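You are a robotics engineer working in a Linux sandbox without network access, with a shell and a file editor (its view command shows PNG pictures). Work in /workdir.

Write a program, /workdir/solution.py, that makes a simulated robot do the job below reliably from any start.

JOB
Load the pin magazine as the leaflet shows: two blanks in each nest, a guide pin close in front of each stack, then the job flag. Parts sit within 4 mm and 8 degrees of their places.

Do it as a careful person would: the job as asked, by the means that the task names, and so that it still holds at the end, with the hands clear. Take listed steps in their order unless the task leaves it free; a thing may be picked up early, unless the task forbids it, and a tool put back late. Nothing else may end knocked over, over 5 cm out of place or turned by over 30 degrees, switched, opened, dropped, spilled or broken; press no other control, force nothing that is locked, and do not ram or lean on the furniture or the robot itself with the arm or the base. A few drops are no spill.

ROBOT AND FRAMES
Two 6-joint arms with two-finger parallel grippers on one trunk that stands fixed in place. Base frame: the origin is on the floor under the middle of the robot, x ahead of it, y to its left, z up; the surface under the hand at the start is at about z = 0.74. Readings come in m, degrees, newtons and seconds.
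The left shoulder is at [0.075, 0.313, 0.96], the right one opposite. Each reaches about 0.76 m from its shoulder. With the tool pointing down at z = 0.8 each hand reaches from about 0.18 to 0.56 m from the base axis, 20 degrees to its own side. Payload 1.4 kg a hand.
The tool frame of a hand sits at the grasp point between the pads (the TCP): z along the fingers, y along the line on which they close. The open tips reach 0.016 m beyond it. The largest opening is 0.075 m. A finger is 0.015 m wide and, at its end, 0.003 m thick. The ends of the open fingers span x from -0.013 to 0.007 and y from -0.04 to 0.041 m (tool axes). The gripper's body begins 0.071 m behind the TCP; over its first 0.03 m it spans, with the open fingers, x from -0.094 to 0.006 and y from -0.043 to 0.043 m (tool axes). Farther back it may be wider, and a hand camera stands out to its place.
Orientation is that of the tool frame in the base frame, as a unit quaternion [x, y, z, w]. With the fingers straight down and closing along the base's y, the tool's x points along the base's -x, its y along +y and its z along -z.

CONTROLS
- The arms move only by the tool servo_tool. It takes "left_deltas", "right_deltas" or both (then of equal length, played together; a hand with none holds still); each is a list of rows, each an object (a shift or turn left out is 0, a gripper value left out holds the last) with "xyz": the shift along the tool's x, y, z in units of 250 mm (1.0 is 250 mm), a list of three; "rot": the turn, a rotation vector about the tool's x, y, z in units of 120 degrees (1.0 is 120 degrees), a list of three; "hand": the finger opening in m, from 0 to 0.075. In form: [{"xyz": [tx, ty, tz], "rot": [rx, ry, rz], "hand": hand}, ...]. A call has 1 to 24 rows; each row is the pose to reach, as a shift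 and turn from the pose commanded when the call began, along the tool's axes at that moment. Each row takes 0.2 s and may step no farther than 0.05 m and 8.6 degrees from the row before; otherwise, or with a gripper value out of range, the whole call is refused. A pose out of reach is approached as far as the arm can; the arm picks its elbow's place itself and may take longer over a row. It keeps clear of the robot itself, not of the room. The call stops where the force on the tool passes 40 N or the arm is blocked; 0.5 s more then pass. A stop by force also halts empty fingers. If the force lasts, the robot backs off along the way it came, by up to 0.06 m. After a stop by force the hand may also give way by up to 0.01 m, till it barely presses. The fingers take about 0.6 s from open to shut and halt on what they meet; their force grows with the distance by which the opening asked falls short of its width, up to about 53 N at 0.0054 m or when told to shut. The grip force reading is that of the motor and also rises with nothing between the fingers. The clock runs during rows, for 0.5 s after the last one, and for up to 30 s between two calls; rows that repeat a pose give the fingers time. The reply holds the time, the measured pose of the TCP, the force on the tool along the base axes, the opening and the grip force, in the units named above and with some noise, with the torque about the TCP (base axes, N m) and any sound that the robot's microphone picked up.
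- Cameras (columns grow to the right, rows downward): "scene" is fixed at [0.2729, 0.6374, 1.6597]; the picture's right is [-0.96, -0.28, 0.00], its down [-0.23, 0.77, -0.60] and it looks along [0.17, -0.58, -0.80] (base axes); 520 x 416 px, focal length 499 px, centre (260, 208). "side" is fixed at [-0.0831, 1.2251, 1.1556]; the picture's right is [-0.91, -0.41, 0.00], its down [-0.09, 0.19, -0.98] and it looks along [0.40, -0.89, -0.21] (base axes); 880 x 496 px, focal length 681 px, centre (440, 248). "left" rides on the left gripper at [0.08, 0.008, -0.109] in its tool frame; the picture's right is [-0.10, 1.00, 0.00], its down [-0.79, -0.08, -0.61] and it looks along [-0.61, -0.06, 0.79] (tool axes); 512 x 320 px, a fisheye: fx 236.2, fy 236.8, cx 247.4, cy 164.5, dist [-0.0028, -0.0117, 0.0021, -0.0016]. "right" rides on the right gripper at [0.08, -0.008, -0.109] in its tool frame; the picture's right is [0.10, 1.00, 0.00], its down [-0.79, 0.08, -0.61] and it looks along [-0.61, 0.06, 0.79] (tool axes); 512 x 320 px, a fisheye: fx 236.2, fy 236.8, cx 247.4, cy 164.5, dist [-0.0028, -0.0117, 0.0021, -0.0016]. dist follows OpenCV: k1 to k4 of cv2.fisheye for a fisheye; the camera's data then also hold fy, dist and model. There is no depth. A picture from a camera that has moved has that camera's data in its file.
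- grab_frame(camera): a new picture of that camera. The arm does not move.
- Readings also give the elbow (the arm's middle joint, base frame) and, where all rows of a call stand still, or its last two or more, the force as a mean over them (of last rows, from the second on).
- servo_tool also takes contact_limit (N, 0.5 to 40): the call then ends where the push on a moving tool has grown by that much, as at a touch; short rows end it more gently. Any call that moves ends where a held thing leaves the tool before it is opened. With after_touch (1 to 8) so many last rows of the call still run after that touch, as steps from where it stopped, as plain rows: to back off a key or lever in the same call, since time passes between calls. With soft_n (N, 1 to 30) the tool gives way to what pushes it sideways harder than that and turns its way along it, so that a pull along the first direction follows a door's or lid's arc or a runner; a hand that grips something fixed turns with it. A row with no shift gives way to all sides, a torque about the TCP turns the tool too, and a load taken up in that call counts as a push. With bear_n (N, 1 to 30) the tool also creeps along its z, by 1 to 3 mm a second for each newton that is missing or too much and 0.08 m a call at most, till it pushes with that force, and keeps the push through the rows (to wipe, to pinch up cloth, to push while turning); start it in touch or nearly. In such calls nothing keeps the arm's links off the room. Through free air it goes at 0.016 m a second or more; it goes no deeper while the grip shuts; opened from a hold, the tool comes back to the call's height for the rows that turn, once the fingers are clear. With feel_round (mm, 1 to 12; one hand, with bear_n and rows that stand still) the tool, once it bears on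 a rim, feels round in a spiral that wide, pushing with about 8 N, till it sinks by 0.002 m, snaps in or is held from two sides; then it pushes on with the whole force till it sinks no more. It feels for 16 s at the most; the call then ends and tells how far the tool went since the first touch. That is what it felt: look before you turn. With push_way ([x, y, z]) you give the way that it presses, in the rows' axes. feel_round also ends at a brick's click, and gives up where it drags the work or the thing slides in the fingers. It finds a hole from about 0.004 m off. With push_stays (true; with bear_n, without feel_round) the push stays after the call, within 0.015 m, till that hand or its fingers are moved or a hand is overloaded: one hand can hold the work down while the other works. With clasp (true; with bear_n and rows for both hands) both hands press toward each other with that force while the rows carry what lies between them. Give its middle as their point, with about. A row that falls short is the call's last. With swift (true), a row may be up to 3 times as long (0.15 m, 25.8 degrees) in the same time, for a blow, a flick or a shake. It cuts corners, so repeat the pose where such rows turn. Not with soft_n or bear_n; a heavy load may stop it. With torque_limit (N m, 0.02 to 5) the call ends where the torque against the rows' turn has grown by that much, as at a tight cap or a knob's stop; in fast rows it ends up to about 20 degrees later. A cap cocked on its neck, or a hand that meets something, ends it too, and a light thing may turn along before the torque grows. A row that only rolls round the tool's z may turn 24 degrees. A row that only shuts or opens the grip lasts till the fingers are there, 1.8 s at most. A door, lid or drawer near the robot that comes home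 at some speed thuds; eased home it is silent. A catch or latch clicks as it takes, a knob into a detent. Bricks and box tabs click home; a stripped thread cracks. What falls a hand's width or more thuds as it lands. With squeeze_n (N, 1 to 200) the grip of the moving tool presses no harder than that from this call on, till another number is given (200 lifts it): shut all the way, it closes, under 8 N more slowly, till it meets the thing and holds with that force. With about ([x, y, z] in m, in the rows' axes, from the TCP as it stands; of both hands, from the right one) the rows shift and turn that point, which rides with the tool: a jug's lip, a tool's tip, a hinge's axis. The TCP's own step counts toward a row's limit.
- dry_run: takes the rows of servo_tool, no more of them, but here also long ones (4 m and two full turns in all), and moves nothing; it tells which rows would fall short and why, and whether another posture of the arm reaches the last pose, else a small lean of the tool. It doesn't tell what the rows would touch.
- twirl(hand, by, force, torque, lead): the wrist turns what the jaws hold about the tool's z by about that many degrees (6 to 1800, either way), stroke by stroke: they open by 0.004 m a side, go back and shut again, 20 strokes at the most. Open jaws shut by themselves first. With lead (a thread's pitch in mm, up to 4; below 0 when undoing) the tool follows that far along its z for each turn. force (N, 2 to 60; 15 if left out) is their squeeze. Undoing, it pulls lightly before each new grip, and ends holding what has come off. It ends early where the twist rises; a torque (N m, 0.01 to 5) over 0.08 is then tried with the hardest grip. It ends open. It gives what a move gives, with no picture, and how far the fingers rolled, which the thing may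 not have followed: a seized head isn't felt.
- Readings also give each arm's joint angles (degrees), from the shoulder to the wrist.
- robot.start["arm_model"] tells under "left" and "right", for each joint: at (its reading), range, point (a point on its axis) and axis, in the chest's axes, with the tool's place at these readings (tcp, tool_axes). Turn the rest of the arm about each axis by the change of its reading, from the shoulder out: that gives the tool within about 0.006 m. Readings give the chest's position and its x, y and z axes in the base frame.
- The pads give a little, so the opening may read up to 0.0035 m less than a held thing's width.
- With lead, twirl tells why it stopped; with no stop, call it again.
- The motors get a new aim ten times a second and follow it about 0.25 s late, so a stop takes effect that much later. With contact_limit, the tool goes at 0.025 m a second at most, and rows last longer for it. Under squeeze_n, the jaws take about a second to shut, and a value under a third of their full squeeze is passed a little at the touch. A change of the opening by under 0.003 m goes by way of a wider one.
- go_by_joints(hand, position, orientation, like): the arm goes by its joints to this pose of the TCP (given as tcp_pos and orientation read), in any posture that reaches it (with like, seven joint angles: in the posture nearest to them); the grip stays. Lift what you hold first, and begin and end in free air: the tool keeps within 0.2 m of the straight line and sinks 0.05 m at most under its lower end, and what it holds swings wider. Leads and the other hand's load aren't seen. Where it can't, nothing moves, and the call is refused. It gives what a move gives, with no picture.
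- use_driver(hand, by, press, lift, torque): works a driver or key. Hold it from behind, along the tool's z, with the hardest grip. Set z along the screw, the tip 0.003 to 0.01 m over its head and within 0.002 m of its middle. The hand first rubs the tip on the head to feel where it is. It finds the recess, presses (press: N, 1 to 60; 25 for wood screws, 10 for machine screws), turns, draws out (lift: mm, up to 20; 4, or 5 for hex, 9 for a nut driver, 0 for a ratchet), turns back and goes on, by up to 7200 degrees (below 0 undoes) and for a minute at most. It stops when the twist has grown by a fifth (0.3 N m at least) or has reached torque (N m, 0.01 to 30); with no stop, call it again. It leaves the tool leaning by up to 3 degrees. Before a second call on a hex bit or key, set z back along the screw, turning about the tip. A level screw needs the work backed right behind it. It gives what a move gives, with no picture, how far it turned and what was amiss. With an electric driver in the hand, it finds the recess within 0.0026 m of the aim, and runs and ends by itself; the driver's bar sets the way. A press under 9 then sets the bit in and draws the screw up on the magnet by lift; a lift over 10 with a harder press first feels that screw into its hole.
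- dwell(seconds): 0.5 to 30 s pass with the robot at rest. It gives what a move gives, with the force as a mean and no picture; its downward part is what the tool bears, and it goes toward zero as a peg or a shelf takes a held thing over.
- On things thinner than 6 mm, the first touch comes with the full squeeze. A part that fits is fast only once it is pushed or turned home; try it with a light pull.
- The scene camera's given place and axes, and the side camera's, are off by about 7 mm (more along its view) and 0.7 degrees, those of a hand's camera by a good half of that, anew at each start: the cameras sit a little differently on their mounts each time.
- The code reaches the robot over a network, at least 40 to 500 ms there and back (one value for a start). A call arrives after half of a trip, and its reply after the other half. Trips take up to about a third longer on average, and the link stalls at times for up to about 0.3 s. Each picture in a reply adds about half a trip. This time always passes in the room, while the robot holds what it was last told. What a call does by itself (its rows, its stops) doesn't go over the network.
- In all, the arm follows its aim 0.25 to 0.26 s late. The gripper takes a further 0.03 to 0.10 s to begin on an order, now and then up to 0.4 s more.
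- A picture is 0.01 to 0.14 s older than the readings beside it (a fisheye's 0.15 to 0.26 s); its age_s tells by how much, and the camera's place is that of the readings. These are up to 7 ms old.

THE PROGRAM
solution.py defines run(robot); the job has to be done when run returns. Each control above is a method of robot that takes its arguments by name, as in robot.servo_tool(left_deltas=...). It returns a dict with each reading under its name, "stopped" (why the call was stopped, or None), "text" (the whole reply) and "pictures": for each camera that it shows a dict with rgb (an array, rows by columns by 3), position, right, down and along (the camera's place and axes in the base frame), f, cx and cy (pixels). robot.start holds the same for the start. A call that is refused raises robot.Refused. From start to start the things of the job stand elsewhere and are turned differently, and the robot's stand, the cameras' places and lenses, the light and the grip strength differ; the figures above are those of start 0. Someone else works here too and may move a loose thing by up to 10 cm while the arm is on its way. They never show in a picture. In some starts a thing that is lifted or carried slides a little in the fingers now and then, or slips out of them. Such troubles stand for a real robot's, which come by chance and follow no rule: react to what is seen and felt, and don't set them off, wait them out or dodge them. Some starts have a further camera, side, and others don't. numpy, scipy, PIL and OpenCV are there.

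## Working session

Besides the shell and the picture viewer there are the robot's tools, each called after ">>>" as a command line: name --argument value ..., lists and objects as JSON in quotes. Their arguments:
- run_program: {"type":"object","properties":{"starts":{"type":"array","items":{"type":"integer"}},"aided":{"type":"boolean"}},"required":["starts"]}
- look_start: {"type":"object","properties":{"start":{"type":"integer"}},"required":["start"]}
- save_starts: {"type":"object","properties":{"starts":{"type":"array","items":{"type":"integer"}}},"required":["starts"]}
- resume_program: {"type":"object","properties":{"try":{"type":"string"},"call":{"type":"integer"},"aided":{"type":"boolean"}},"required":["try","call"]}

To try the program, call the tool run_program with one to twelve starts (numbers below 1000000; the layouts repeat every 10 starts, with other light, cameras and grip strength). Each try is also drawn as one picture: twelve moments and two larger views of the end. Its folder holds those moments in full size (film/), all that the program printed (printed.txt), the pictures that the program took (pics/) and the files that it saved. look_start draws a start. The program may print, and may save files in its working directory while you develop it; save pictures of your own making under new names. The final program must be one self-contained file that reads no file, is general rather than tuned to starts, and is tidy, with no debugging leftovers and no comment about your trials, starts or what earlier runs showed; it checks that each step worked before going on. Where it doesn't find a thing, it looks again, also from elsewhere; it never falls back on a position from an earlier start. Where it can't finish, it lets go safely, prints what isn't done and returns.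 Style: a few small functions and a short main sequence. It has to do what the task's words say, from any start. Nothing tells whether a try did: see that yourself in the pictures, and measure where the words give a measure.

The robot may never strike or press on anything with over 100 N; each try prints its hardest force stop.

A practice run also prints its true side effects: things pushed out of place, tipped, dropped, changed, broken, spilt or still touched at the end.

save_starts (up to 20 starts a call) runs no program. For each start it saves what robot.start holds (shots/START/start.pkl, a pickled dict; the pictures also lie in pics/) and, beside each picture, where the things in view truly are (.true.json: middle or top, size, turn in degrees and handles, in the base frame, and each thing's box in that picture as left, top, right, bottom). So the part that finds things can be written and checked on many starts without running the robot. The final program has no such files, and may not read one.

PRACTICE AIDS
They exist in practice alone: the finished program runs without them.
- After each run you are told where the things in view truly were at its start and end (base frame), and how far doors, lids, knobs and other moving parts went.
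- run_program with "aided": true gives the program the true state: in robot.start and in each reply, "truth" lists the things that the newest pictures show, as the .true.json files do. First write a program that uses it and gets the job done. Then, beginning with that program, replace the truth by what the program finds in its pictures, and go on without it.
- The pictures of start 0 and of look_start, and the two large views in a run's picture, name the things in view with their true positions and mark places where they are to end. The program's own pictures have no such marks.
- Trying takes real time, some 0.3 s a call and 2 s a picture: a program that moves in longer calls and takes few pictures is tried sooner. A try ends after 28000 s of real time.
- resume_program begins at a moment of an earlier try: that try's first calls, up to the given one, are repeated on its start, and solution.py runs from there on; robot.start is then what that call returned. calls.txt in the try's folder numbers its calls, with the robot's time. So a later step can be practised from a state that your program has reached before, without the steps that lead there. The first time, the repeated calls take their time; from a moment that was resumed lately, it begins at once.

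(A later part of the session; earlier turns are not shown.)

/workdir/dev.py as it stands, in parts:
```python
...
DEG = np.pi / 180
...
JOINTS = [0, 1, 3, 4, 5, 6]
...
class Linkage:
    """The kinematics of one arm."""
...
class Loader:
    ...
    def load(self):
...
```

```bash
cd /workdir; cat src/5_job.py; cat build.py ed.py lg.sh
```

```text
# ---------------------------------------------------------------- the job

TRIES = 9
# Views of the magazine: how far along it, from what distance, at what pitch and swing of the hand.
BEARINGS = ((0, 0.34, 15, 0), (0, 0.3, 40, 0), (0.08, 0.26, 25, 35), (-0.08, 0.26, 25, -35))
# Views of the table: the bearing from the left arm's base, the distance from it and the pitch of the hand.
SWEEP = ((-25, 0.5, 15), (10, 0.5, 15), (-5, 0.64, 30), (-50, 0.42, 5), (40, 0.42, 5), (-5, 0.36, 0))


class Loader:
    def __init__(self, robot):
        self.scene = Scene(robot)
        self.arms = [Arm(self.scene, side) for side in ("left", "right")]
        self.troubles = (Setback, robot.Refused)
        self.tries = Counter()

    @property
    def held(self):
        return [arm.held for arm in self.arms if arm.held]

    def attempt(self, step, *arguments):
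        try:
            step(*arguments)
        except self.troubles as trouble:
            DBG("SETBACK", step.__name__, trouble)  #D
            print(f"Setback: {trouble}.")
            return False
        return True

    def make_way(self, arm=None):
        for other in self.arms:
            if other is not arm:
                other.park()

    def look(self, arm, *wanted):
        """Take a picture with a hand and sight what it shows; tells whether the wanted things were found."""
        scene, view = self.scene, arm.view()
        near = sorted(scene.bodies, key=lambda body: norm(place_of(body.pose) - place_of(arm.pose)))
        wanted = [body for body in wanted if body.shape]
        misses = [body.misses for body in wanted]
        loose = [body for body in near if body in wanted or body.parent is scene.table]
        found = [body for body in dict.fromkeys([scene.magazine, scene.rack, *wanted, *near[:7]])
                 if body in near and scene.track(view, body, body in loose)]
        lost = [body for body in loose if body.misses >= 2 and body not in self.held]
        for body in lost + [scene.rack for body in lost if body.parent is scene.rack]:
            DBG("LOST", body.shape.name)  #D
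            body.parent = None
        gone = [body.shape.name for body in wanted if body not in scene.bodies]
        scene.survey(view)
        if gone:
            raise Setback(f"the {gone[0]} is not where it was")
        DBG("look", arm.side, DBG.true(scene, wanted[0]) if wanted else "", "F", arm.force)  #D
        if any((before, body.misses) == (0, 1) for before, body in zip(misses, wanted)):
            return self.look(arm, *wanted)
        return all(body in found for body in wanted)

    def look_at(self, arm, point, distance, pitch, swing=0):
        self.make_way(arm)
        arm.face(point, distance, pitch * DEG, swing * DEG)
        self.look(arm)

    def search(self, wanted):
        """If wanted things are missing, look for them with the fixed cameras, and then with the hands."""
        scene = self.scene
        if all(body.parent for body in wanted):
            return
        self.make_way()
        for name in scene.cameras:
            view = scene.fixed_view(name)
            for body in scene.bodies:
                scene.sight(view, body, 0.75)
            scene.survey(view)
        DBG("survey", len(scene.missing))  #D
        for views, arm in product((SWEEP[:2], SWEEP[2:]), self.arms):
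            for angle, distance, pitch in views:
                if not all(body.parent for body in wanted):
                    base = arm.linkage.base
                    point = base + distance * heading(np.sign(base[1]) * angle * DEG) + TABLE * UP
                    self.attempt(self.look_at, arm, point, 0.32, pitch)

    def get_bearings(self):
        """Find the things, and learn the errors of each arm from several views of the magazine."""
        magazine = self.scene.magazine
        for arm, (along, distance, pitch, swing) in product(self.arms, BEARINGS):
            self.search([magazine])
            if not magazine.parent:
                raise Setback("the magazine is nowhere to be seen")
            self.attempt(self.look_at, arm, place_of(magazine.pose @ frame((along, 0, 0.03))), distance, pitch, swing)
            if not swing:
                arm.sight_fingers(arm.view())
        self.search(self.scene.things)

    def home_in(self, arm, wanted, goal_now, tolerance, point=PAD):
        """Creep and look by turns until a picture confirms that the tool is at the goal."""
        for _ in range(4):
            arm.settle(goal_now(), tolerance, point)
            seen = self.look(arm, *wanted)
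            off = norm(apply(goal_now() - arm.pose, point[None])[0, :2])
            if seen and off < 1.6 * tolerance:
                return
        if off > 3 * tolerance:
            raise Setback(f"the {arm.side} hand stays {off / MM:.0f} mm off its goal")

    def check_room(self, move, tool, gap):
        points, skip = jaw_points(move.part.shape, move.grip, gap), stack_of(self.scene, move.part)
        if self.scene.clearance(tool, points, skip) < -2 * MM:
            raise Setback("something is in the hand's way")

    def grasp(self, move):
        arm, part, grip = move.arm, move.part, move.grip
        part.put(part.parent, move.start, 0.6 * looseness(part, move.start))
        width, gap = width_of(part.shape, grip), RELEASE_GAP if move.slides else PICK_GAP
        top = apply(part.pose, shape_points(part.shape))[:, 2].max()
        over = (top - apply(part.pose @ grip, TIP_CORNERS)[:, 2].min() + 14 * MM) * UP
        arm.cross_to(part.pose @ grip)
        arm.grip(width + gap)
        self.look(arm, part)
        arm.line(shifted(part.pose @ grip, over))
        if not self.look(arm, part) and part.parent is self.scene.table:
            part.parent = None
            raise Setback(f"the {part.shape.name} does not show clearly")
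        self.check_room(move, part.pose @ grip, gap)
        arm.settle(shifted(part.pose @ grip, over), gap / 7)
        arm.line(part.pose @ grip, 0.01)
        self.home_in(arm, [part], lambda: part.pose @ grip, 1.2 * MM)
        arm.grip(0)
        DBG("closed", arm.opening, arm.force)  #D
        if not 0.8 * width - 2 * MM < arm.opening < width + 2 * MM:
            shut = arm.opening
            arm.grip(width + gap)
            raise Setback(f"the fingers shut to {shut / MM:.0f} mm on a {part.shape.name}")
        play = twist_of(inv(arm.pose) @ part.pose @ grip) * [1, 0, 1, 0, 1, 0]
        part.put(arm, frame(play[:3], play[3:]) @ inv(grip), spread((1.2, 0.5, 1.2), (0.4, 0.8, 0.4)))
        arm.load = part.shape.weight

    def place(self, move):
        arm, part, seat = move.arm, move.part, move.seat

        def tool(front, lift, aside=0):
            return seat.parent.pose @ shifted(move.end, np.array([aside, -front, lift]) * MM) @ inv(part.local)

        wanted, hole = [part, seat.parent], in_hole(seat)
        stand_off, front, hover = (8, 0.3, PLATE + 5 - move.end[2, 3] / MM) if hole else (20, 1.5, 3)
        if move.slides:
            arm.line(tool(front, hover), 0.005, free=False)
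        else:
            arm.line(shifted(arm.pose, 35 * MM * UP), 0.007)
            arm.cross_to(tool(stand_off, hover))
            self.look(arm, *wanted)
            if not self.scene.is_free(seat):
                raise Setback("something is in the part's way")
            arm.line(tool(stand_off, hover + 8), 0.015)
            self.look(arm, *wanted)
            arm.line(tool(stand_off / 4, hover + 2), 0.008)
        self.home_in(arm, wanted, lambda: tool(front, hover), (0.8 if hole else 1) * MM, place_of(part.local))
        if hole:
            self.insert(move, tool)
        else:
            arm.line(tool(-2, 1), 0.002, free=False)
            arm.load = 0
            arm.line(tool(-2, -1), 0.002, free=False)

    def insert(self, move, tool):
        """Lower a pin or the flag into its hole, stirring it if it catches on the rim."""
        arm, part = move.arm, move.part
        arm.line(tool(0.3, 0), 0.003, free=False)
        for radius in (1, 2, 3, None):
            self.look(arm, part, move.seat.parent)
            short = (inv(move.seat.parent.pose) @ part.pose - move.end)[2, 3]
            DBG("short", round(short * 1e3, 1))  #D
            if short < 5 * MM:
                return
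            if radius:
                ring = radius * heading(np.arange(0, 361, 45) * DEG)
                arm.follow(arm.solve(np.array([tool(y, 0, x) for x, y, _ in ring] + [tool(0, 0)]), arm.angles), False)
        raise Setback(f"the {part.shape.name} does not go into its hole")

    def let_go(self, move):
        arm, part, seat = move.arm, move.part, move.seat
        stands = is_blank(part.shape) and not is_lying(seat.pose)
        rest = shifted(seat.pose, stands * level(place_of(inv(seat.parent.pose) @ part.pose - seat.pose)))
        width = width_of(part.shape, inv(part.local))
        part.put(seat.parent, rest, 0.6 * looseness(seat, rest) + in_hole(seat) * spread(2.5 * UP, 0))
        arm.grip(width + RELEASE_GAP)
        arm.load = 0
        arm.line(shifted(arm.pose, 0.04 * UP - 4 * MM * seat.parent.pose[:3, 1]), 0.008)
        self.look(arm, part)

    def carry(self, move):
        DBG("MOVE", move.seat.name, move.arm.side, round(move.cost, 1), "slide" * move.slides, "pitch", round(np.degrees(np.arccos(-move.grip[2, 2]))), "spin", round(wrapped(bearing(move.end[:3, 1]) - np.pi) / DEG), "tip", apply(move.grip, TIP[None])[0] * 1e3, "off", place_of(move.end - move.seat.pose) * 1e3)  #D
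        self.make_way(move.arm)
        if not move.arm.held:
            self.grasp(move)
        self.place(move)
        self.let_go(move)

    def moves_for(self, seat):
        scene, arms, held = self.scene, self.arms, self.held
        there = scene.occupant(seat)[0] if seat else None
        if held:
            return carries(scene, arms, held, seat if seat and held[0].shape is seat.shape and not there else None)
        if there:
            rounds = carries(scene, arms, [there], seat)
            return [slides(scene, arms, there, seat)] if is_blank(seat.shape) else rounds
        seated = [scene.occupant(other)[0] for other in scene.seats]
        spare = [body for body in scene.bodies if body.shape is seat.shape and body not in seated]
        astray = [body for body in spare if is_lying(body.pose)
                  or body.parent is not scene.rack and body.pose[2, 3] > TABLE + 3 * MM]
        if not spare or not scene.magazine.parent:
            raise Setback(f"the {scene.missing[0].shape.name} is not to be seen" if scene.missing else "no part is left")
        return carries(scene, arms, astray[:1] or spare, seat)

    def work_on(self, seat):
        """Make one move toward filling a seat; without a seat, put aside what is held."""
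        variety = 0.5 * max(self.tries[seat.name] - 3, 0) if seat else 2
        self.carry(cheapest(self.moves_for(seat), self.scene.belief.random, variety))

    def recover(self):
        """After a setback, feel what is still held and look for what is missing."""
        for part in self.held:
            arm = part.parent
            if not self.attempt(arm.grip, 0) and arm.opening < EMPTY:
                part.parent, arm.load = None, 0
        self.search(self.scene.things)

    def open_seats(self, current=None):
        """The seats whose part is not in place; the current one is judged more strictly at first."""
        return [seat for seat in self.scene.seats if self.scene.occupant(seat)[1]
                > (min(0.4 + 0.1 * self.tries[seat.name], 0.9) if seat is current else 0.9)]

    def inspect(self):
        """Look over the loaded magazine with both hands; gives the seats that are not filled after all."""
        scene = self.scene
        parts = [body for body in scene.bodies if body.shape.tip_heights]
        for body in parts:
            body.misses = 0
        for arm in self.arms:
            self.make_way(arm)
            arm.face(place_of(scene.magazine.pose) + 0.05 * UP, 0.28, 25 * DEG)
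            view = arm.view()
            for body in scene.bodies:
                scene.track(view, body, False)
            DBG("inspect", [body.misses for body in parts])  #D
        for body in parts:
            DBG("final", body.shape.name, DBG.true(scene, body))  #D
            if body.misses == len(self.arms):
                body.parent = None

    def load(self):
        seat = None
        while seats := self.open_seats(seat):
            seat = seats[0]
            self.tries[seat.name] += 1
            if self.tries[seat.name] > TRIES:
                return
            if not self.attempt(self.work_on, seat):
                self.attempt(self.recover)
            if not self.open_seats(seat):
                self.attempt(self.inspect)

    def finish(self):
        """Put down what is held, clear the hands away and report."""
        for _ in range(2):
            if self.held and not self.attempt(self.work_on, None):
                self.attempt(self.recover)
        for part, spot in zip(self.held, free_spots(self.scene, self.arms, 1)):
            self.attempt(part.parent.lay_down, spot)
        self.attempt(self.make_way)
        left = [seat.name for seat in self.open_seats()]
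        print(f"Not done: {', '.join(left)}." if left else "The magazine is loaded.")


def run(robot):
    loader = Loader(robot)
    if loader.attempt(loader.get_bearings):
        loader.load()
    loader.finish()
import glob,sys
src=''.join(open(f).read() for f in sorted(glob.glob('/workdir/src/*.py')))
dev=src+'\n'+open('/workdir/dbg.py').read()
open('/workdir/dev.py','w').write(dev)
mode=sys.argv[1] if len(sys.argv)>1 else 'none'
if mode=='final':
    open('/workdir/solution.py','w').write(''.join(l for l in src.splitlines(True) if not l.rstrip().endswith('#D')).rstrip()+'\n')
elif mode!='none':
    extra=open(mode).read() if mode!='dev' else ''
    open('/workdir/solution.py','w').write(dev+extra+'''
_run=run
def run(robot):
    import contextlib,traceback
    r=Recorder(robot); t=_tm.process_time()
    with open('out.txt','w') as f, contextlib.redirect_stdout(f):
        try: _run(r)
        except Exception: print(traceback.format_exc())
        finally: DBG('cpu',round(_tm.process_time()-t)); r.save()
    print(''.join(l for l in open('out.txt') if not l.startswith(('[','      see')))[-600:])
''')
def sub(f,*pairs):
    import glob
    p=glob.glob(f'/workdir/src/{f}_*.py')[0] if isinstance(f,int) else f
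    s=open(p).read()
    for a,b in zip(pairs[::2],pairs[1::2]):
        if isinstance(a,tuple):
            assert s.count(a[0])==1,(a[0],s.count(a[0])); i=s.index(a[0]); j=s.index(a[1],i+1) if a[1] else len(s); s=s[:i]+b+s[j:]
        else:
            assert s.count(a)==1,(a,s.count(a)); s=s.replace(a,b)
    open(p,'w').write(s)
#!/bin/bash
# lg.sh run from to [see]
d=$(ls -d /workdir/runs/*$1 | tail -1)
awk -v a=$2 -v b=$3 -v s=${4:-0} '/^      see/{p=$0;next} /^\[/{n=substr($1,2)+0} n>=a&&n<=b{if(s&&p)print p; print} {p=""}' $d/out.txt | sed 's/look //; s/ yaw [-0-9.]*//g; s/est-true/e/; s/true tilt/tt/; s/  */ /g; s/\[ /[/g; s/ \]/]/g' | cut -c1-${5:-200}
```

```bash
cd /workdir; cat dbg.py; cat rp.py; cat ov.py; cat tp.py tp2.py; ls runs | tail -20
```

```text
# ---- development harness (never part of the final file)
import pickle as _pk, time as _tm
class _Dbg:
    def __init__(s): s.views=[]; s.quiet=False; s.truth=[]; s.n=0; s.keep=False; s.line=[]; s.cands=[]; s.moves=[]; s.marks={}; s.seen=[]
    def match(s,view,body,pixels,normals,gaps,strength,misses,share,surprise,least):
        name=body.shape.name if getattr(body,'shape',None) else 'fingers'
        ok=share>=least and surprise<=7
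        s.line.append(f"{name[:2]}{'' if ok else '!'}{share:.2f}/{surprise:.1f}/{len(gaps)}")
        s.marks.setdefault(s.n,[]).append((np.float32(pixels+normals*(gaps-misses)[:,None]),(strength>.25)&(abs(misses)<1),ok))
        s.seen.append((s.n,name,inv(view.camera.pose)@body.pose@body.belief.error(body.belief.jitter),share,ok,len(gaps)))
        if s.keep:
            if not hasattr(view,'marks'): view.marks=[]; view.n=s.n; s.views.append(view)
            view.marks.append((pixels+normals*(gaps-misses)[:,None],(strength>.25)&(abs(misses)<1),ok))
    def cand(s,*a): s.cands.append(a)
    def __call__(s,*a):
        if not s.quiet:
            with np.printoptions(precision=1,suppress=True,linewidth=200):
                if s.line: print('      see',' '.join(s.line))
                print(f'[{s.n}]',*a)
        s.line=[]
    def true(s,scene,body):
        "estimate minus truth of a body's middle, in the magazine's axes (mm), and true tilt"
        T=[t for t in s.truth if t['name']==body.shape.name]; m=getattr(s,'mag',None)
        if not T or not m: return ''
        h=max(x.foot[2]+x.height for x in body.shape.solids)/2
        rel=inv(scene.magazine.pose)@body.pose; e=apply(rel,np.array([[0,0,h]]))[0]
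        B=inv(frame([*m['centre'][:2],TABLE],m['yaw']*DEG*UP)); P=apply(B,np.array([t['centre'] for t in T])); i=norm(P-e,axis=1).argmin()
        return f"est {(e*1e3).round(1)} tilt {np.degrees(np.arccos(min(1,rel[2,2]))):.1f} yaw {np.degrees(bearing(rel[:3,0])):.0f} | est-true {((e-P[i])*1e3).round(1)} true tilt {T[i]['tilt']} yaw {T[i]['yaw']-m['yaw']}"
    def draw(s,view,k=2):
        im=cv2.resize(np.uint8(255*np.clip(view.image/255,0,1)**.8),None,fx=k,fy=k,interpolation=cv2.INTER_CUBIC)
        for px,good,ok in view.marks:
            for u,g in zip(px,good):
                u=np.clip((u+.5)*k-.5,-9,9999).round().astype(int); cv2.rectangle(im,tuple(u),tuple(u+(k>1.4)),((0,255,0) if ok else (0,200,255)) if g else (255,0,0),-1)
        if view.opening is not None: im=im[::-1,::-1].copy()
        cv2.putText(im,str(view.n),(5,25),0,.8,(255,0,0),2); return im
DBG=_Dbg()
class Recorder:
    def __init__(s,r): s.r=r; s.start=r.start; s.Refused=r.Refused; s.log=[]; s.note(r.start)
    def note(s,a):
        if a.get('truth'):
            DBG.truth=a['truth']
            for t in a['truth']:
                if 'maga' in t['name']: DBG.mag=t
    def __getattr__(s,n):
        def f(**k):
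            a=getattr(s.r,n)(**k); s.log.append((n,k,a)); DBG.n+=1; s.note(a)
            odd={x:y for x,y in a.items() if y and not x.startswith(('left_','right_','chest','left joints','right joints')) and x not in('text','time','truth','pictures','taken')}
            if odd: DBG('REPLY',odd)
            return a
        return f
    def save(s):
        _pk.dump((s.start,s.log),open('rec.pkl','wb')); _pk.dump((DBG.moves,DBG.marks),open('dbg.pkl','wb')); _pk.dump(DBG.seen,open('seen.pkl','wb'))
import pickle,glob
class Replay:
    class Refused(Exception): pass
    def __init__(s,name):
        s.d=sorted(glob.glob(f'/workdir/runs/*{name}'))[-1]; s.start,s.log=pickle.load(open(s.d+'/rec.pkl','rb')); s.i=0; s.stop=len(s.log)
    def __getattr__(s,n):
        def f(**k):
            if s.i>=s.stop: raise KeyboardInterrupt
            m,kk,a=s.log[s.i]; s.i+=1
            if m!=n or k.keys()!=kk.keys(): raise KeyboardInterrupt(f'diverged at {s.i}')
            return a
        return f
"overlay sheet: ov.py run first last [step] ; or ov.py run n1,n2,..."
import sys,glob,pickle,cv2,numpy as np
d=sorted(glob.glob(f'runs/*{sys.argv[1]}'))[-1]; start,log=pickle.load(open(d+'/rec.pkl','rb')); _,marks=pickle.load(open(d+'/dbg.pkl','rb'))
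G=[i+1 for i,(n,k,a) in enumerate(log) if n=='grab_frame']
N=[min(G,key=lambda g:abs(g-int(x))) for x in sys.argv[2].split(',') if x] if ',' in sys.argv[2] else [g for g in G if int(sys.argv[2])<=g<=int(sys.argv[3])][::int(sys.argv[4]) if len(sys.argv)>4 else 1]
N=N[:12]; k=1 if len(N)>4 else 1.5 if len(N)>1 else 2.5; ims=[]; c=3 if len(N)>4 else 2 if len(N)>1 else 1
for n in N:
    cam,p=list(log[n-1][2]['pictures'].items())[0]
    im=cv2.resize(np.uint8(255*(p['rgb']/255)**.8),None,fx=k,fy=k,interpolation=cv2.INTER_CUBIC)
    for px,good,ok in marks.get(n,[]):
        for u,g in zip(px,good):
            u=np.clip((u+.5)*k-.5,-9,9999).round().astype(int); cv2.rectangle(im,tuple(u),tuple(u+(k>1.4)),((0,255,0) if ok else (0,200,255)) if g else (255,0,0),-1)
    if cam in('left','right'): im=im[::-1,::-1].copy()
    else: im=cv2.resize(im,(int(512*k),int(320*k)),interpolation=cv2.INTER_AREA)
    cv2.putText(im,str(n),(5,25),0,.8,(255,0,0),2); ims.append(im)
ims+=[ims[0]*0]*(-len(ims)%c)
cv2.imwrite('v/a.png',np.vstack([np.hstack(ims[i:i+c]) for i in range(0,len(ims),c)])[:,:,::-1])
from dev import *
import pickle,json,sys,time
from lay import things
class R: pass
SH={x.name:x for x in (LARGE,SMALL,PIN,FLAG)}; SH['pin magazine']=MAGAZINE; SH['pin rack']=RACK
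def world(s):
    r=R(); r.start=pickle.load(open(f'shots/{s}/start.pkl','rb')); sc=Scene(r)
    T={}
    for k in range(s%10,60,10):
        for t in things(k):
            if not any(u['name']==t['name'] and norm(np.subtract(u['centre'],t['centre']))<.01 for u in T.values()): T[len(T)]=t
    for t in T.values():
        if SH[t['name']] is PIN or SH[t['name']] is FLAG: continue
        b=next(b for b in sc.missing if b.shape is SH[t['name']])
        b.put(sc.table,frame([*t['centre'][:2],TABLE],t['yaw']*DEG*UP),spread(1,1))
    return sc,[Arm(sc,k) for k in('left','right')]
if __name__=='__main__':
  for s in range(10):
    sc,A=world(s); print('layout',s,len(sc.bodies))
    for x in NESTS:
        sh=LARGE if abs(x)>100 else SMALL; w=2*sh.solids[0].half[0]; y=10.5 if sh is LARGE else 19.4; o=[]
        pts=np.vstack([hand_points(w+.008),finger_points(w,1),finger_points(w,-1)])
        for a in A:
            for off in (0,3,6,10,15):
                seat=sc.magazine.pose@frame(np.array([x,y-off,22])*MM)
                P=np.arange(0,76,5); S=np.arange(-180,180,5)
                turn=hand_turn((S+90)*DEG,P[:,None]*DEG); pad,tip=np.moveaxis(apply(turn,np.array([PAD,TIP])),-2,0)
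                tools=seat@shifted(turn,(.014-tip)*UP-level(pad))
                q=a.solve(tools); g=pose_gap(tools,a.poses_at(q)); ok=(norm(g[...,:3],axis=-1)<MM)&(norm(g[...,3:],axis=-1)<DEG)
                c=np.full(ok.shape,-1.); 
                if ok.any(): c[ok]=sc.clearance(tools[ok],pts,[b for b in sc.bodies if 'blank' in b.shape.name])
                f=c>.002
                if f.any():
                    i=np.unravel_index(c.argmax(),c.shape); fr=f[:,abs(S)<90].any(1)
                    o.append(f"{a.side[0]} r{norm(level(seat[:3,3])-a.linkage.base):.2f} off{off} front p{P[fr][[0,-1]] if fr.any() else '-'} best {c.max()*1e3:.0f}@p{P[i[0]]},s{S[i[1]]}"); break
        print('   ',x,' | '.join(o))
from tp import *
def desc(m):
    e=m.end@m.grip; tc=apply(m.grip,TIP_CORNERS); off=norm((m.end-m.seat.pose)[:2,3])
    return f"{m.arm.side[0]}{m.cost:.1f} p{np.degrees(np.arccos(-m.grip[2,2])):.0f}h{tc[:,2].min()*1e3:.0f}s{wrapped(bearing(e[:3,1])-np.pi)/DEG:.0f}"+(f" off{off*1e3:.0f}" if off>1e-4 else '')+('' if m.seat.name.startswith('the') else f' {m.seat.name}{m.seat.pose[:2,3].round(2)}')+(' FLIP' if m.part.shape is FLAG and m.end[0,0]<0 else '')+(f' SLIDE{tc[:,0].max()*1e3:.0f}' if m.slides else '')+' LY'*is_lying(m.seat.pose).item()
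def loader(s):
    L=Loader.__new__(Loader); L.scene,L.arms=world(s); L.tries=Counter(); return L
def fill(L,seat,o):
    for k in range(4):
        try: m=cheapest(L.moves_for(seat),L.scene.belief.random,0)
        except Setback as e:
            o.append('FAIL'); return False
        o.append(desc(m)); off=level(place_of(m.end-m.seat.pose))*(is_blank(seat.shape) and not is_lying(m.seat.pose))
        m.part.put(m.seat.parent,shifted(m.seat.pose,off),spread(1,1))
        if L.scene.occupant(seat)[1]<.5: return True
if __name__=='__main__':
  for s in eval(sys.argv[1]):
    L=loader(s); o=[]; t0=time.time()
    for seat in L.scene.seats:
        if not fill(L,seat,o): break
    print(s,round(time.time()-t0),' | '.join(o),flush=True)
005_start6
008_start6
009_start6
010_start6
011_start14
011_start3
011_start6
011_start7
012_start20
012_start21
012_start22
012_start23
012_start24
012_start25
012_start26
012_start27
012_start28
012_start29
012_start32
012_start34
```

```bash
cd /workdir; ./lg.sh 012_start27 255 300 0 220; sed -n 266,276p runs/*012_start27/calls.txt | cut -c1-300
```

```text
[255] right est [125.2 -18.1 71.3] tilt 5.8 | e [0.8 2.2 -0.7] tt 6 F [5. 3.9 -1.1]
[265] right est [122.2 -0.6 69.4] tilt 7.3 | e [4.5 8.8 -2.6] tt 7 F [-21.3 -17.2 2.4]
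[270] REPLY {'stopped': 'stopped in row 3 (right hand): the force on the tool passed its limit at 40 N (the readings are from after the stop); the commanded pose is now the measured one', 'stops so far': '1, the hardest 
[270] SETBACK work_on the right arm stopped: stopped in row 3 (right hand): the force on the tool passed its limit at 40 N (the readings are from after the stop); the commanded pose is now the measured one
Setback: the right arm stopped: stopped in row 3 (right hand): the force on the tool passed its limit at 40 N (the readings are from after the stop); the commanded pose is now the measured one.
[271] REPLY {'stops so far': '1, the hardest at 40 N'}
[271] MOVE the upper blank of nest 4 right 6.6 pitch 59 spin -40 tip [1.4 0.1 19.9] off [-0.1 -7.1 3.]
[272] REPLY {'stops so far': '1, the hardest at 40 N'}
[273] REPLY {'stops so far': '1, the hardest at 40 N'}
[274] REPLY {'stops so far': '1, the hardest at 40 N'}
[275] right est [128. -18.4 171.9] tilt 8.8 | e [0.6 2.3 -7.1] tt 10 F [-9. -7.8 -2.]
[276] REPLY {'stops so far': '1, the hardest at 40 N'}
[277] right est [135.7 -14.5 109.3] tilt 10.3 | e [0.6 1.1 -0.7] tt 10 F [-6.3 -4.7 -1.8]
[278] REPLY {'stops so far': '1, the hardest at 40 N'}
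[279] REPLY {'stops so far': '1, the hardest at 40 N'}
[280] REPLY {'stops so far': '1, the hardest at 40 N'}
[281] REPLY {'stops so far': '1, the hardest at 40 N'}
[282] REPLY {'stops so far': '1, the hardest at 40 N'}
[283] REPLY {'stops so far': '1, the hardest at 40 N'}
[284] REPLY {'stops so far': '1, the hardest at 40 N'}
[285] REPLY {'stops so far': '1, the hardest at 40 N'}
[286] REPLY {'stops so far': '1, the hardest at 40 N'}
[287] right est [127.5 -0.2 78.2] tilt 9.2 | e [1. 3.2 -0.8] tt 9 F [5. 4.1 -2.8]
[288] REPLY {'stops so far': '1, the hardest at 40 N'}
[289] REPLY {'stops so far': '1, the hardest at 40 N'}
[290] REPLY {'stops so far': '1, the hardest at 40 N'}
[291] REPLY {'stops so far': '1, the hardest at 40 N'}
[292] right est [121.6 1.8 72.] tilt 0.0 | e [0.9 3.5 -0.] tt 0 F [-2.8 -1.9 -0.9]
[292] MOVE the upper blank of nest 4 left 3.6 slide pitch 45 spin -40 tip [-7.7 0. 12.] off [0. -0. 0.]
[293] REPLY {'stops so far': '1, the hardest at 40 N'}
[294] REPLY {'stops so far': '1, the hardest at 40 N'}
[295] REPLY {'stops so far': '1, the hardest at 40 N'}
[296] REPLY {'stops so far': '1, the hardest at 40 N'}
[297] REPLY {'stops so far': '1, the hardest at 40 N'}
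[298] left est [120.3 -1. 72.] tilt 0.0 | e [-0.4 0.7 -0.] tt 0 F [3.9 -2. 0.8]
[299] REPLY {'stops so far': '1, the hardest at 40 N'}
[300] left est [120.3 -1.1 72.] tilt 0.0 | e [-0.4 0.6 -0.] tt 0 F [2.6 -1.8 0.8]
266 449.3 s servo_tool
267 450.5 s servo_tool
268 451.8 s servo_tool
269 453.0 s servo_tool
270 454.1 s servo_tool
271 455.4 s servo_tool
272 461.1 s servo_tool
273 462.9 s servo_tool
274 464.9 s servo_tool
275 465.0 s grab_frame
276 467.7 s servo_tool
```

```bash
cd /workdir; sed -i "s/x not in('text','time','truth','pictures','taken')/x not in('text','time','truth','pictures','taken','stops so far')/" dbg.py; ./lg.sh 012_start27 236 270 1 260 | grep -v REPLY; ./lg.sh 012_start27 300 420 1 200 | grep -v "REPLY" | grep -v "^ see (" | head -50; python ov.py 012_start27 253,255,265,287
```

```text
 see ma0.90/1.0/618 sm1.00/0.4/22 sm0.95/0.7/43 la0.93/0.5/54 la0.87/0.7/39
[237] left est [43.1 20.1 40.] tilt 0.0 | e [0.5 1.1 -0.] tt 0 F [-1.3 0.4 -0.9]
[237] MOVE the upper blank of nest 4 right 8.4 pitch 59 spin -40 tip [0.6 0. 20.] off [-0.1 -7.1 3.]
 see la1.00/0.8/17
[243] right est [191.1 -441. 16.] tilt 0.0 | e [5.4 -0.1 -0.] tt 0 F [-4.3 -0.6 -0.1]
 see la0.96/1.3/96
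[245] right est [192.4 -441.1 16.] tilt 0.0 | e [6.7 -0.1 -0.] tt 0 F [-3.4 -0.8 1.8]
 see (4.0) (1.0) (0.8) la0.97/1.1/90
[248] right est [191.8 -441.2 16.] tilt 0.0 | e [6.2 -0.2 -0.] tt 0 F [-4.5 -0.1 1.1]
[249] closed 0.0488 [-3.7 0.8 2.]
 see ma!0.27/2.2/119 ra!0.26/1.3/39 ra!0.30/1.2/40 la0.97/0.3/94
[253] right est [131.1 -14.2 179.3] tilt 9.7 | e [16.6 13. 53.3] tt 4 F [-4. -4.1 -0.6]
 see ma0.96/2.4/392 ra0.96/0.6/26 la0.82/0.2/92 la0.83/1.7/54 sm0.67/1.2/69 sm0.94/0.3/16
[255] right est [125.2 -18.1 71.3] tilt 5.8 | e [0.8 2.2 -0.7] tt 6 F [5. 3.9 -1.1]
 see (31.3) (6.5) (3.4) (2.9) (2.8) (5.7) (4.2) (3.8) ma!0.58/3.6/402 ra!0.67/1.3/24 ra0.67/1.4/24 la0.83/0.6/94 la0.73/2.0/51 sm0.71/1.1/78 sm0.65/0.1/17
[265] right est [122.2 -0.6 69.4] tilt 7.3 | e [4.5 8.8 -2.6] tt 7 F [-21.3 -17.2 2.4]
 see (7.7) (5.4) (6.4) (4.2) (5.7)
[270] SETBACK work_on the right arm stopped: stopped in row 3 (right hand): the force on the tool passed its limit at 40 N (the readings are from after the stop); the commanded pose is now the measured one
Setback: the right arm stopped: stopped in row 3 (right hand): the force on the tool passed its limit at 40 N (the readings are from after the stop); the commanded pose is now the measured one.
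 see ma0.90/1.5/269 ra1.00/0.6/48 la0.99/0.3/89 la0.94/0.3/33 sm1.00/0.8/48 jo0.88/0.1/17
[300] left est [120.3 -1.1 72.] tilt 0.0 | e [-0.4 0.6 -0.] tt 0 F [2.6 -1.8 0.8]
[315] left est [120.4 -1. 72.] tilt 0.0 | e [-0.3 0.7 -0.] tt 0 F [2.1 -1.4 0.2]
[316] closed 0.0492 [3.1 -1.9 0.9]
 see ma0.88/1.7/280 ra1.00/0.5/40 la0.97/0.9/100 la0.96/0.6/52 sm0.99/0.7/81
[326] left est [128.4 8.9 73.1] tilt 0.3 | e [0.5 1.4 0.1] tt 0 F [0.6 -0.9 -2.8]
 see ma0.87/0.8/199 ra0.96/0.4/51 la0.94/0.8/86 la1.00/0.5/44 sm1.00/0.7/25 jo0.96/0.1/24
[331] left est [128.3 10.9 72.] tilt 0.0 | e [-0.9 0.5 -0.] tt 0 F [-6. 4.2 -1.3]
[331] MOVE the upper blank of nest 2 right 0.9 pitch 45 spin 0 tip [-1.4 0. 12.] off [0. 0. 0.]
 see ma0.84/1.8/290 ra0.94/1.0/48 sm0.96/1.4/26 sm0.88/1.1/33 la0.89/0.9/37 la0.86/0.2/22 sm1.00/0.3/28 sm0.96/0.5/27
[336] right est [-62.8 -297.6 16.] tilt 0.0 | e [5.9 -0.8 -0.] tt 0 F [-0.9 0.1 1.7]
 see ma!0.78/1.2/249 ma!0.81/1.3/255 ma0.78/1.2/248 ra0.85/0.6/33 sm1.00/1.5/76 sm1.00/0.6/37 la0.85/0.5/40 la0.84/0.6/25 sm0.86/0.6/28 sm0.96/0.7/27
[338] right est [-63.4 -297.7 16.] tilt 0.0 | e [5.3 -0.9 -0.] tt 0 F [-0.6 0.7 1.8]
 see ma!0.72/1.1/225 ma!0.76/0.9/217 ma0.72/1.1/225 ra0.91/0.6/23 sm0.99/1.3/78 sm0.95/0.4/21 la0.85/0.7/40 la0.72/0.5/25 sm0.89/0.3/28 sm1.00/0.6/28
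[356] right est [-63.6 -297.5 16.] tilt 0.0 | e [5.1 -0.7 -0.] tt 0 F [-0.7 -1.1 0.2]
 see ma!0.72/0.7/227 ma!0.72/0.7/227 ma0.72/0.7/227 ra0.87/0.5/23 sm0.97/0.7/78 sm1.00/0.7/21 la0.80/0.5/40 la0.60/0.5/25 sm0.96/0.4/28 sm1.00/0.6/28
[365] right est [-63.7 -297.4 16.] tilt 0.0 | e [5. -0.6 -0.] tt 0 F [-0.1 -0.7 -0.2]
 see ma!0.74/0.9/226 ma!0.76/0.7/222 ma0.74/0.9/226 ra0.87/0.4/23 sm0.99/0.6/78 sm0.95/0.4/21 la0.85/0.8/40 la0.76/0.8/25 sm0.86/0.2/28 sm0.96/0.6/28
[374] right est [-63.8 -297.4 16.] tilt 0.0 | e [4.9 -0.5 -0.] tt 0 F [0.7 -0.3 -0.7]
 see ma!0.73/0.5/228 ma!0.74/1.3/229 ma0.71/0.5/228 ra0.87/0.4/23 sm0.94/0.2/78 sm1.00/0.6/20 la0.85/0.7/40 la0.68/0.5/25 sm0.93/0.5/28 sm0.86/0.7/28
[383] right est [-63.8 -297.3 16.] tilt 0.0 | e [4.9 -0.5 -0.] tt 0 F [-0.2 -0.2 -0.2]
[383] SETBACK work_on the right hand stays 6 mm off its goal
Setback: the right hand stays 6 mm off its goal.
[383] MOVE the upper blank of nest 2 right 0.9 pitch 45 spin 0 tip [-1.4 0. 12.] off [0. 0. 0.]
 see ma0.84/1.4/285 ra0.96/1.0/48 sm0.93/0.6/29 sm0.88/0.5/33 la0.81/1.0/37 la0.91/0.4/22 sm0.93/0.3/28 sm0.93/0.5/27
[387] right est [-62.8 -297.6 16.] tilt 0.0 | e [5.8 -0.8 -0.] tt 0 F [-2.8 -0.8 -0.9]
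 see ma!0.76/1.4/243 ma!0.77/1.0/243 ma0.76/1.4/243 ra0.88/0.8/32 sm1.00/1.3/76 sm0.97/0.3/37 la0.84/1.2/38 la0.92/0.7/25 sm0.89/0.4/28 sm0.89/0.3/28
[389] right est [-63.2 -297.6 16.] tilt 0.0 | e [5.4 -0.7 -0.] tt 0 F [-0.3 0.3 1.8]
 see ma!0.70/0.8/227 ma!0.73/0.8/227 ma0.70/0.9/227 ra0.92/0.7/24 sm1.00/1.2/78 sm0.90/0.6/21 la0.78/0.8/40 la0.72/0.6/25 sm0.86/0.3/28 sm0.96/0.2/28
[407] right est [-63.4 -297.4 16.] tilt 0.0 | e [5.3 -0.6 -0.] tt 0 F [0.6 -0.1 -1.8]
 see ma!0.69/1.2/230 ma!0.77/0.7/212 ma0.70/1.2/231 ra0.88/0.5/24 sm0.97/0.8/80 sm0.95/0.6/21 la0.78/0.5/40 la0.76/0.6/25 sm0.89/0.4/28 sm0.93/0.5/28
[416] right est [-63.5 -297.4 16.] tilt 0.0 | e [5.2 -0.5 -0.] tt 0 F [0.4 -0.1 -0.4]
```

View /workdir/v/a.png

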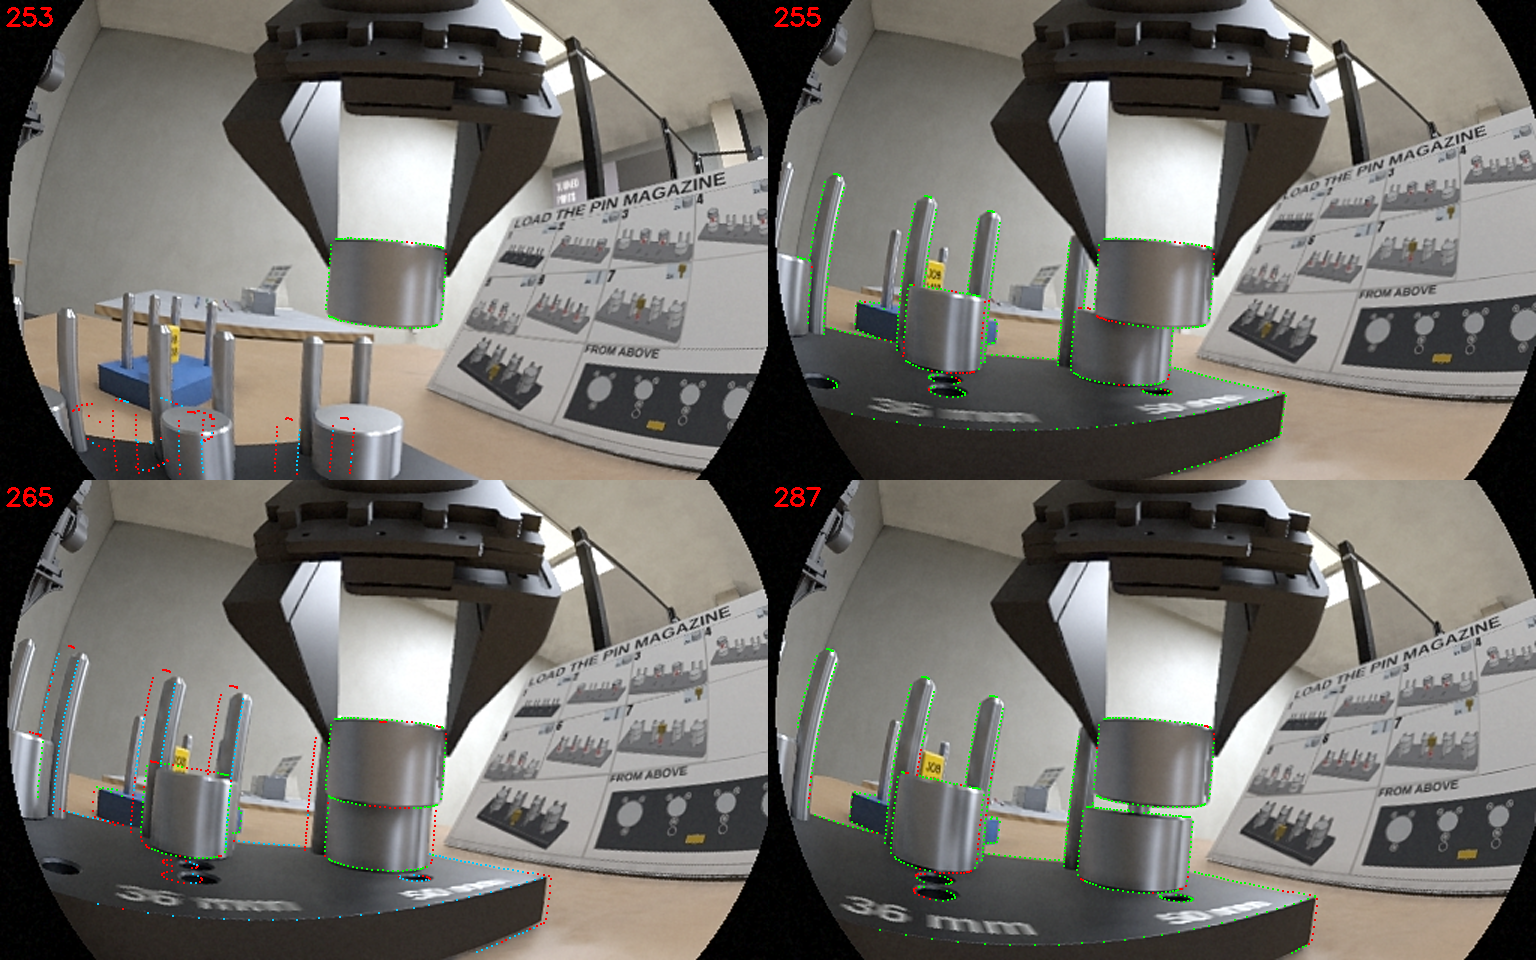

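```bash
cd /workdir; export OMP_NUM_THREADS=1 OPENBLAS_NUM_THREADS=1; cat > t13.py <<'E'
from dev import *
import pickle,sys,glob
d=sorted(glob.glob(f'runs/*{sys.argv[1]}'))[-1]; start,log=pickle.load(open(d+'/rec.pkl','rb')); moves,_=pickle.load(open(d+'/dbg.pkl','rb'))
side=sys.argv[2]; L=Linkage(start,side); M={m[1]:m for m in moves if m[0]==side}
np.set_printoptions(precision=1,suppress=True,linewidth=220)
for n in range(int(sys.argv[3]),int(sys.argv[4])+1):
    name,k,a=log[n-1]
    if f'{side}_tcp_pos' not in a: print(n,name,{c:(p['age_s'],np.round(p['position'],4)*1e3) for c,p in a['pictures'].items()},[(t['name'],t['centre']) for t in a.get('truth',[]) if t['centre'][2]>.82]); continue
    q=np.array(a[f'{side}_joint angles'])[JOINTS]; rows=k.get(f'{side}_deltas',[])
    print(n,len(rows),'t',a['time'],'tcp',np.array(a[f'{side}_tcp_pos'])*1e3,'q',q,'want-q',(M[n][3]/DEG-q) if n in M else '', 'dr',M[n][4]/DEG if n in M else '','F',a[f'{side}_ft_force'], a['text'].split('\n')[0][:150] if 'done' not in a['text'].split('\n')[0] else '')
E
python build.py; python t13.py 012_start27 right 248 277
```

```text
248 grab_frame {'right': (0.235, array([ 593.9, -268. ,  767.3]))} []
249 3 t 423.2 tcp [ 720.6 -234.8  786.9] q [  4.1  64.9  71.  -17.9  83.3  -2.3] want-q  dr  F [-3.7, 0.8, 2.0] time: 423.2
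250 8 t 425.5 tcp [ 718.4 -235.3  810.8] q [  4.1  61.4  71.2 -13.8  83.3  -2.2] want-q [ 0.  -1.1  0.1  0.2 -0.  -0.1] dr [-0.  -0.5 -0.8 -1.9  0.   0.1] F [-0.8, -0.4, -4.0] time: 425.5
251 8 t 427.8 tcp [ 719.9 -235.5  908.3] q [ 4.  52.4 64.8  1.7 83.2 -2.3] want-q [ 0.1 -0.8  0.7  0.1  0.1  0.1] dr [-0.  -1.  -0.8 -1.8  0.   0.1] F [0.1, 0.8, -3.8] time: 427.8
252 16 t 431.7 tcp [614.6 177.6 952.7] q [36.9 75.  19.4 14.6 71.1 -7.4] want-q [-0.3  1.2  0.8  0.8 -0.4  0. ] dr [ 0.  -1.4 -0.6 -1.9 -0.   0.1] F [-4.0, -4.1, -0.6] time: 431.7
253 grab_frame {'right': (0.235, array([554.5,  67.3, 912. ]))} [('large blank', [0.611, 0.17, 0.866]), ('leaflet', [0.91, 0.207, 0.873])]
254 9 t 434.7 tcp [612.8 173.4 847.5] q [36.7 78.1 34.1  0.2 70.9 -7.2] want-q [ 0.  -1.6  1.3 -0.2 -0.2 -0.1] dr [-0.1 -0.9 -0.2 -1.6 -0.2  0.1] F [5.0, 3.9, -1.1] time: 434.7
255 grab_frame {'right': (0.247, array([550.3,  62. , 813.5]))} [('leaflet', [0.91, 0.207, 0.873])]
256 5 t 436.9 tcp [620.6 194.7 899.6] q [37.7 81.6 20.8  3.4 71.7 -6.4] want-q [ 0.1  3.  -0.8  3.2 -0.1 -0.2] dr [-0.1 -1.6  0.3 -1.8 -0.2  0. ] F [-5.5, -5.9, 4.1] time: 436.9
257 3 t 438.2 tcp [609.2 188.9 846.7] q [37.7 83.6 23.7  4.5 70.  -7.1] want-q [ 0.1  1.  -2.9  1.  -0.1  0.3] dr [-0.1 -0.2 -0.1 -1.  -0.3 -0. ] F [1.5, 1.3, 0.2] time: 438.2
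258 3 t 439.4 tcp [610.7 190.  849.5] q [37.6 83.4 24.3  3.1 70.1 -6.4] want-q [ 0.1  0.2 -0.6 -0.3 -0.1 -0.3] dr [-0.1  0.2 -1.4 -1.1 -0.3  0.1] F [-1.3, -0.9, -1.7] time: 439.4
259 3 t 440.7 tcp [612.4 191.  848.6] q [37.6 83.9 24.2  1.8 70.1 -6.5] want-q [ 0.  -0.5  0.1  0.5 -0.   0. ] dr [-0.   0.3 -1.7 -1.2 -0.3 -0. ] F [3.2, 2.5, -1.9] time: 440.7
260 3 t 441.9 tcp [612.2 191.  848.6] q [37.6 84.1 23.8  2.1 70.1 -6.6] want-q [ 0.  -0.2 -0.7  1.3 -0.1 -0. ] dr [-0.   0.1 -1.6 -1.1 -0.3 -0. ] F [6.4, 5.1, -2.8] time: 441.9
261 3 t 443.2 tcp [609.4 188.6 847.5] q [37.6 82.5 26.3  2.6 70.1 -6.7] want-q [ 0.   1.5 -3.6  1.  -0.1 -0. ] dr [-0.   0.  -2.  -1.1 -0.3 -0.1] F [-17.3, -13.4, 0.5] time: 443.2
262 3 t 444.5 tcp [614.4 192.2 849.4] q [37.6 84.4 23.9  0.6 70.  -6.7] want-q [ 0.  -2.   2.4  0.5  0.1  0.1] dr [-0.   0.4 -2.2 -1.1 -0.3 -0.1] F [6.7, 5.7, -1.6] time: 444.5
263 3 t 446.0 tcp [610.6 188.7 855.5] q [37.5 82.2 25.2  3.5 70.  -7. ] want-q [ 0.1  2.1 -3.3  0.7 -0.   0. ] dr [-0.  -0.5 -1.2 -1.  -0.3 -0. ] F [-13.4, -9.7, 0.0] time: 446.0
264 3 t 447.3 tcp [610.2 189.2 848. ] q [37.6 82.6 26.2  2.  69.8 -7. ] want-q [-0.   1.4 -3.4  1.6  0.1  0. ] dr [-0.   0.4 -2.2 -1.1 -0.3 -0. ] F [-21.3, -17.2, 2.4] time: 447.3
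265 grab_frame {'right': (0.232, array([550.9,  76.2, 809.2]))} [('leaflet', [0.91, 0.207, 0.873])]
266 3 t 449.3 tcp [612.7 189.3 848.9] q [37.6 83.5 24.4  2.5 70.7 -6.6] want-q [-0.  -0.9  1.  -1.  -0.1 -0.1] dr [-0.   0.4 -2.2 -1.1 -0.2 -0. ] F [-2.9, -2.0, -0.7] time: 449.3
267 3 t 450.5 tcp [611.7 188.6 847.9] q [37.6 82.6 26.5  1.6 70.6 -6.3] want-q [ 0.   0.9 -2.9  1.   0.  -0.1] dr [-0.  -0.  -1.8 -1.6 -0.2 -0.1] F [-19.1, -14.5, -0.3] time: 450.5
268 3 t 451.8 tcp [613.5 189.1 849.6] q [37.6 83.3 25.   1.8 70.6 -6.6] want-q [ 0.  -0.7  0.6 -0.4 -0.   0.1] dr [-0.   0.4 -2.2 -1.1 -0.2 -0.1] F [-7.1, -4.9, -1.6] time: 451.8
269 3 t 453.0 tcp [612.4 188.5 848. ] q [37.6 82.9 25.9  1.7 70.6 -6.5] want-q [-0.   0.4 -1.9  0.7 -0.   0. ] dr [-0.   0.1 -2.  -1.4 -0.2 -0.1] F [-12.9, -9.7, -0.1] time: 453.0
270 3 t 454.1 tcp [609.8 185.2 831.7] q [37.5 84.  25.9  2.5 70.5 -6.5] want-q  dr  F [6.4, 5.2, -2.3] time: 454.1
271 3 t 455.4 tcp [614.1 188.8 848.2] q [37.5 83.3 25.6  1.  70.5 -6.5] want-q  dr  F [6.7, 5.4, 1.0] time: 455.4
272 9 t 461.1 tcp [614.7 188.2 881.1] q [37.4 79.5 26.4  3.1 70.5 -6.5] want-q [ 0.1  1.8 -4.7  3.9 -0.   0. ] dr [-0.   0.2 -2.2 -1.1 -0.2 -0.1] F [7.1, 5.6, -3.2] time: 461.1
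273 5 t 462.9 tcp [611.7 187.2 949.7] q [37.5 72.1 28.2  5.8 70.8 -6.2] want-q [-0.   4.7 -8.2  5.   0.1  0.1] dr [ 0.   0.4 -2.2 -1.1 -0.2 -0.1] F [5.8, 5.0, -1.7] time: 462.9
274 5 t 464.9 tcp [616.7 172.3 952.6] q [36.4 70.9 28.2  9.2 70.6 -7.4] want-q [ 0.2  5.2 -8.2  5.9  0.1  0.1] dr [-0.   0.4 -2.2 -1.  -0.2 -0.1] F [-9.0, -7.8, -2.0] time: 464.9
275 grab_frame {'right': (0.218, array([557. ,  62.3, 911.3]))} [('large blank', [0.623, 0.178, 0.919]), ('leaflet', [0.91, 0.207, 0.873])]
276 8 t 467.7 tcp [619.9 177.5 884.5] q [36.6 75.3 35.3 -2.9 70.7 -7.4] want-q [-0.1  1.1 -0.3  1.7 -0.   0. ] dr [ 0.1  0.4 -2.2 -1.1 -0.1 -0. ] F [-6.3, -4.7, -1.8] time: 467.7
277 grab_frame {'right': (0.235, array([560.3,  67.7, 840.6]))} [('large blank', [0.63, 0.184, 0.85]), ('leaflet', [0.91, 0.207, 0.873])]
```

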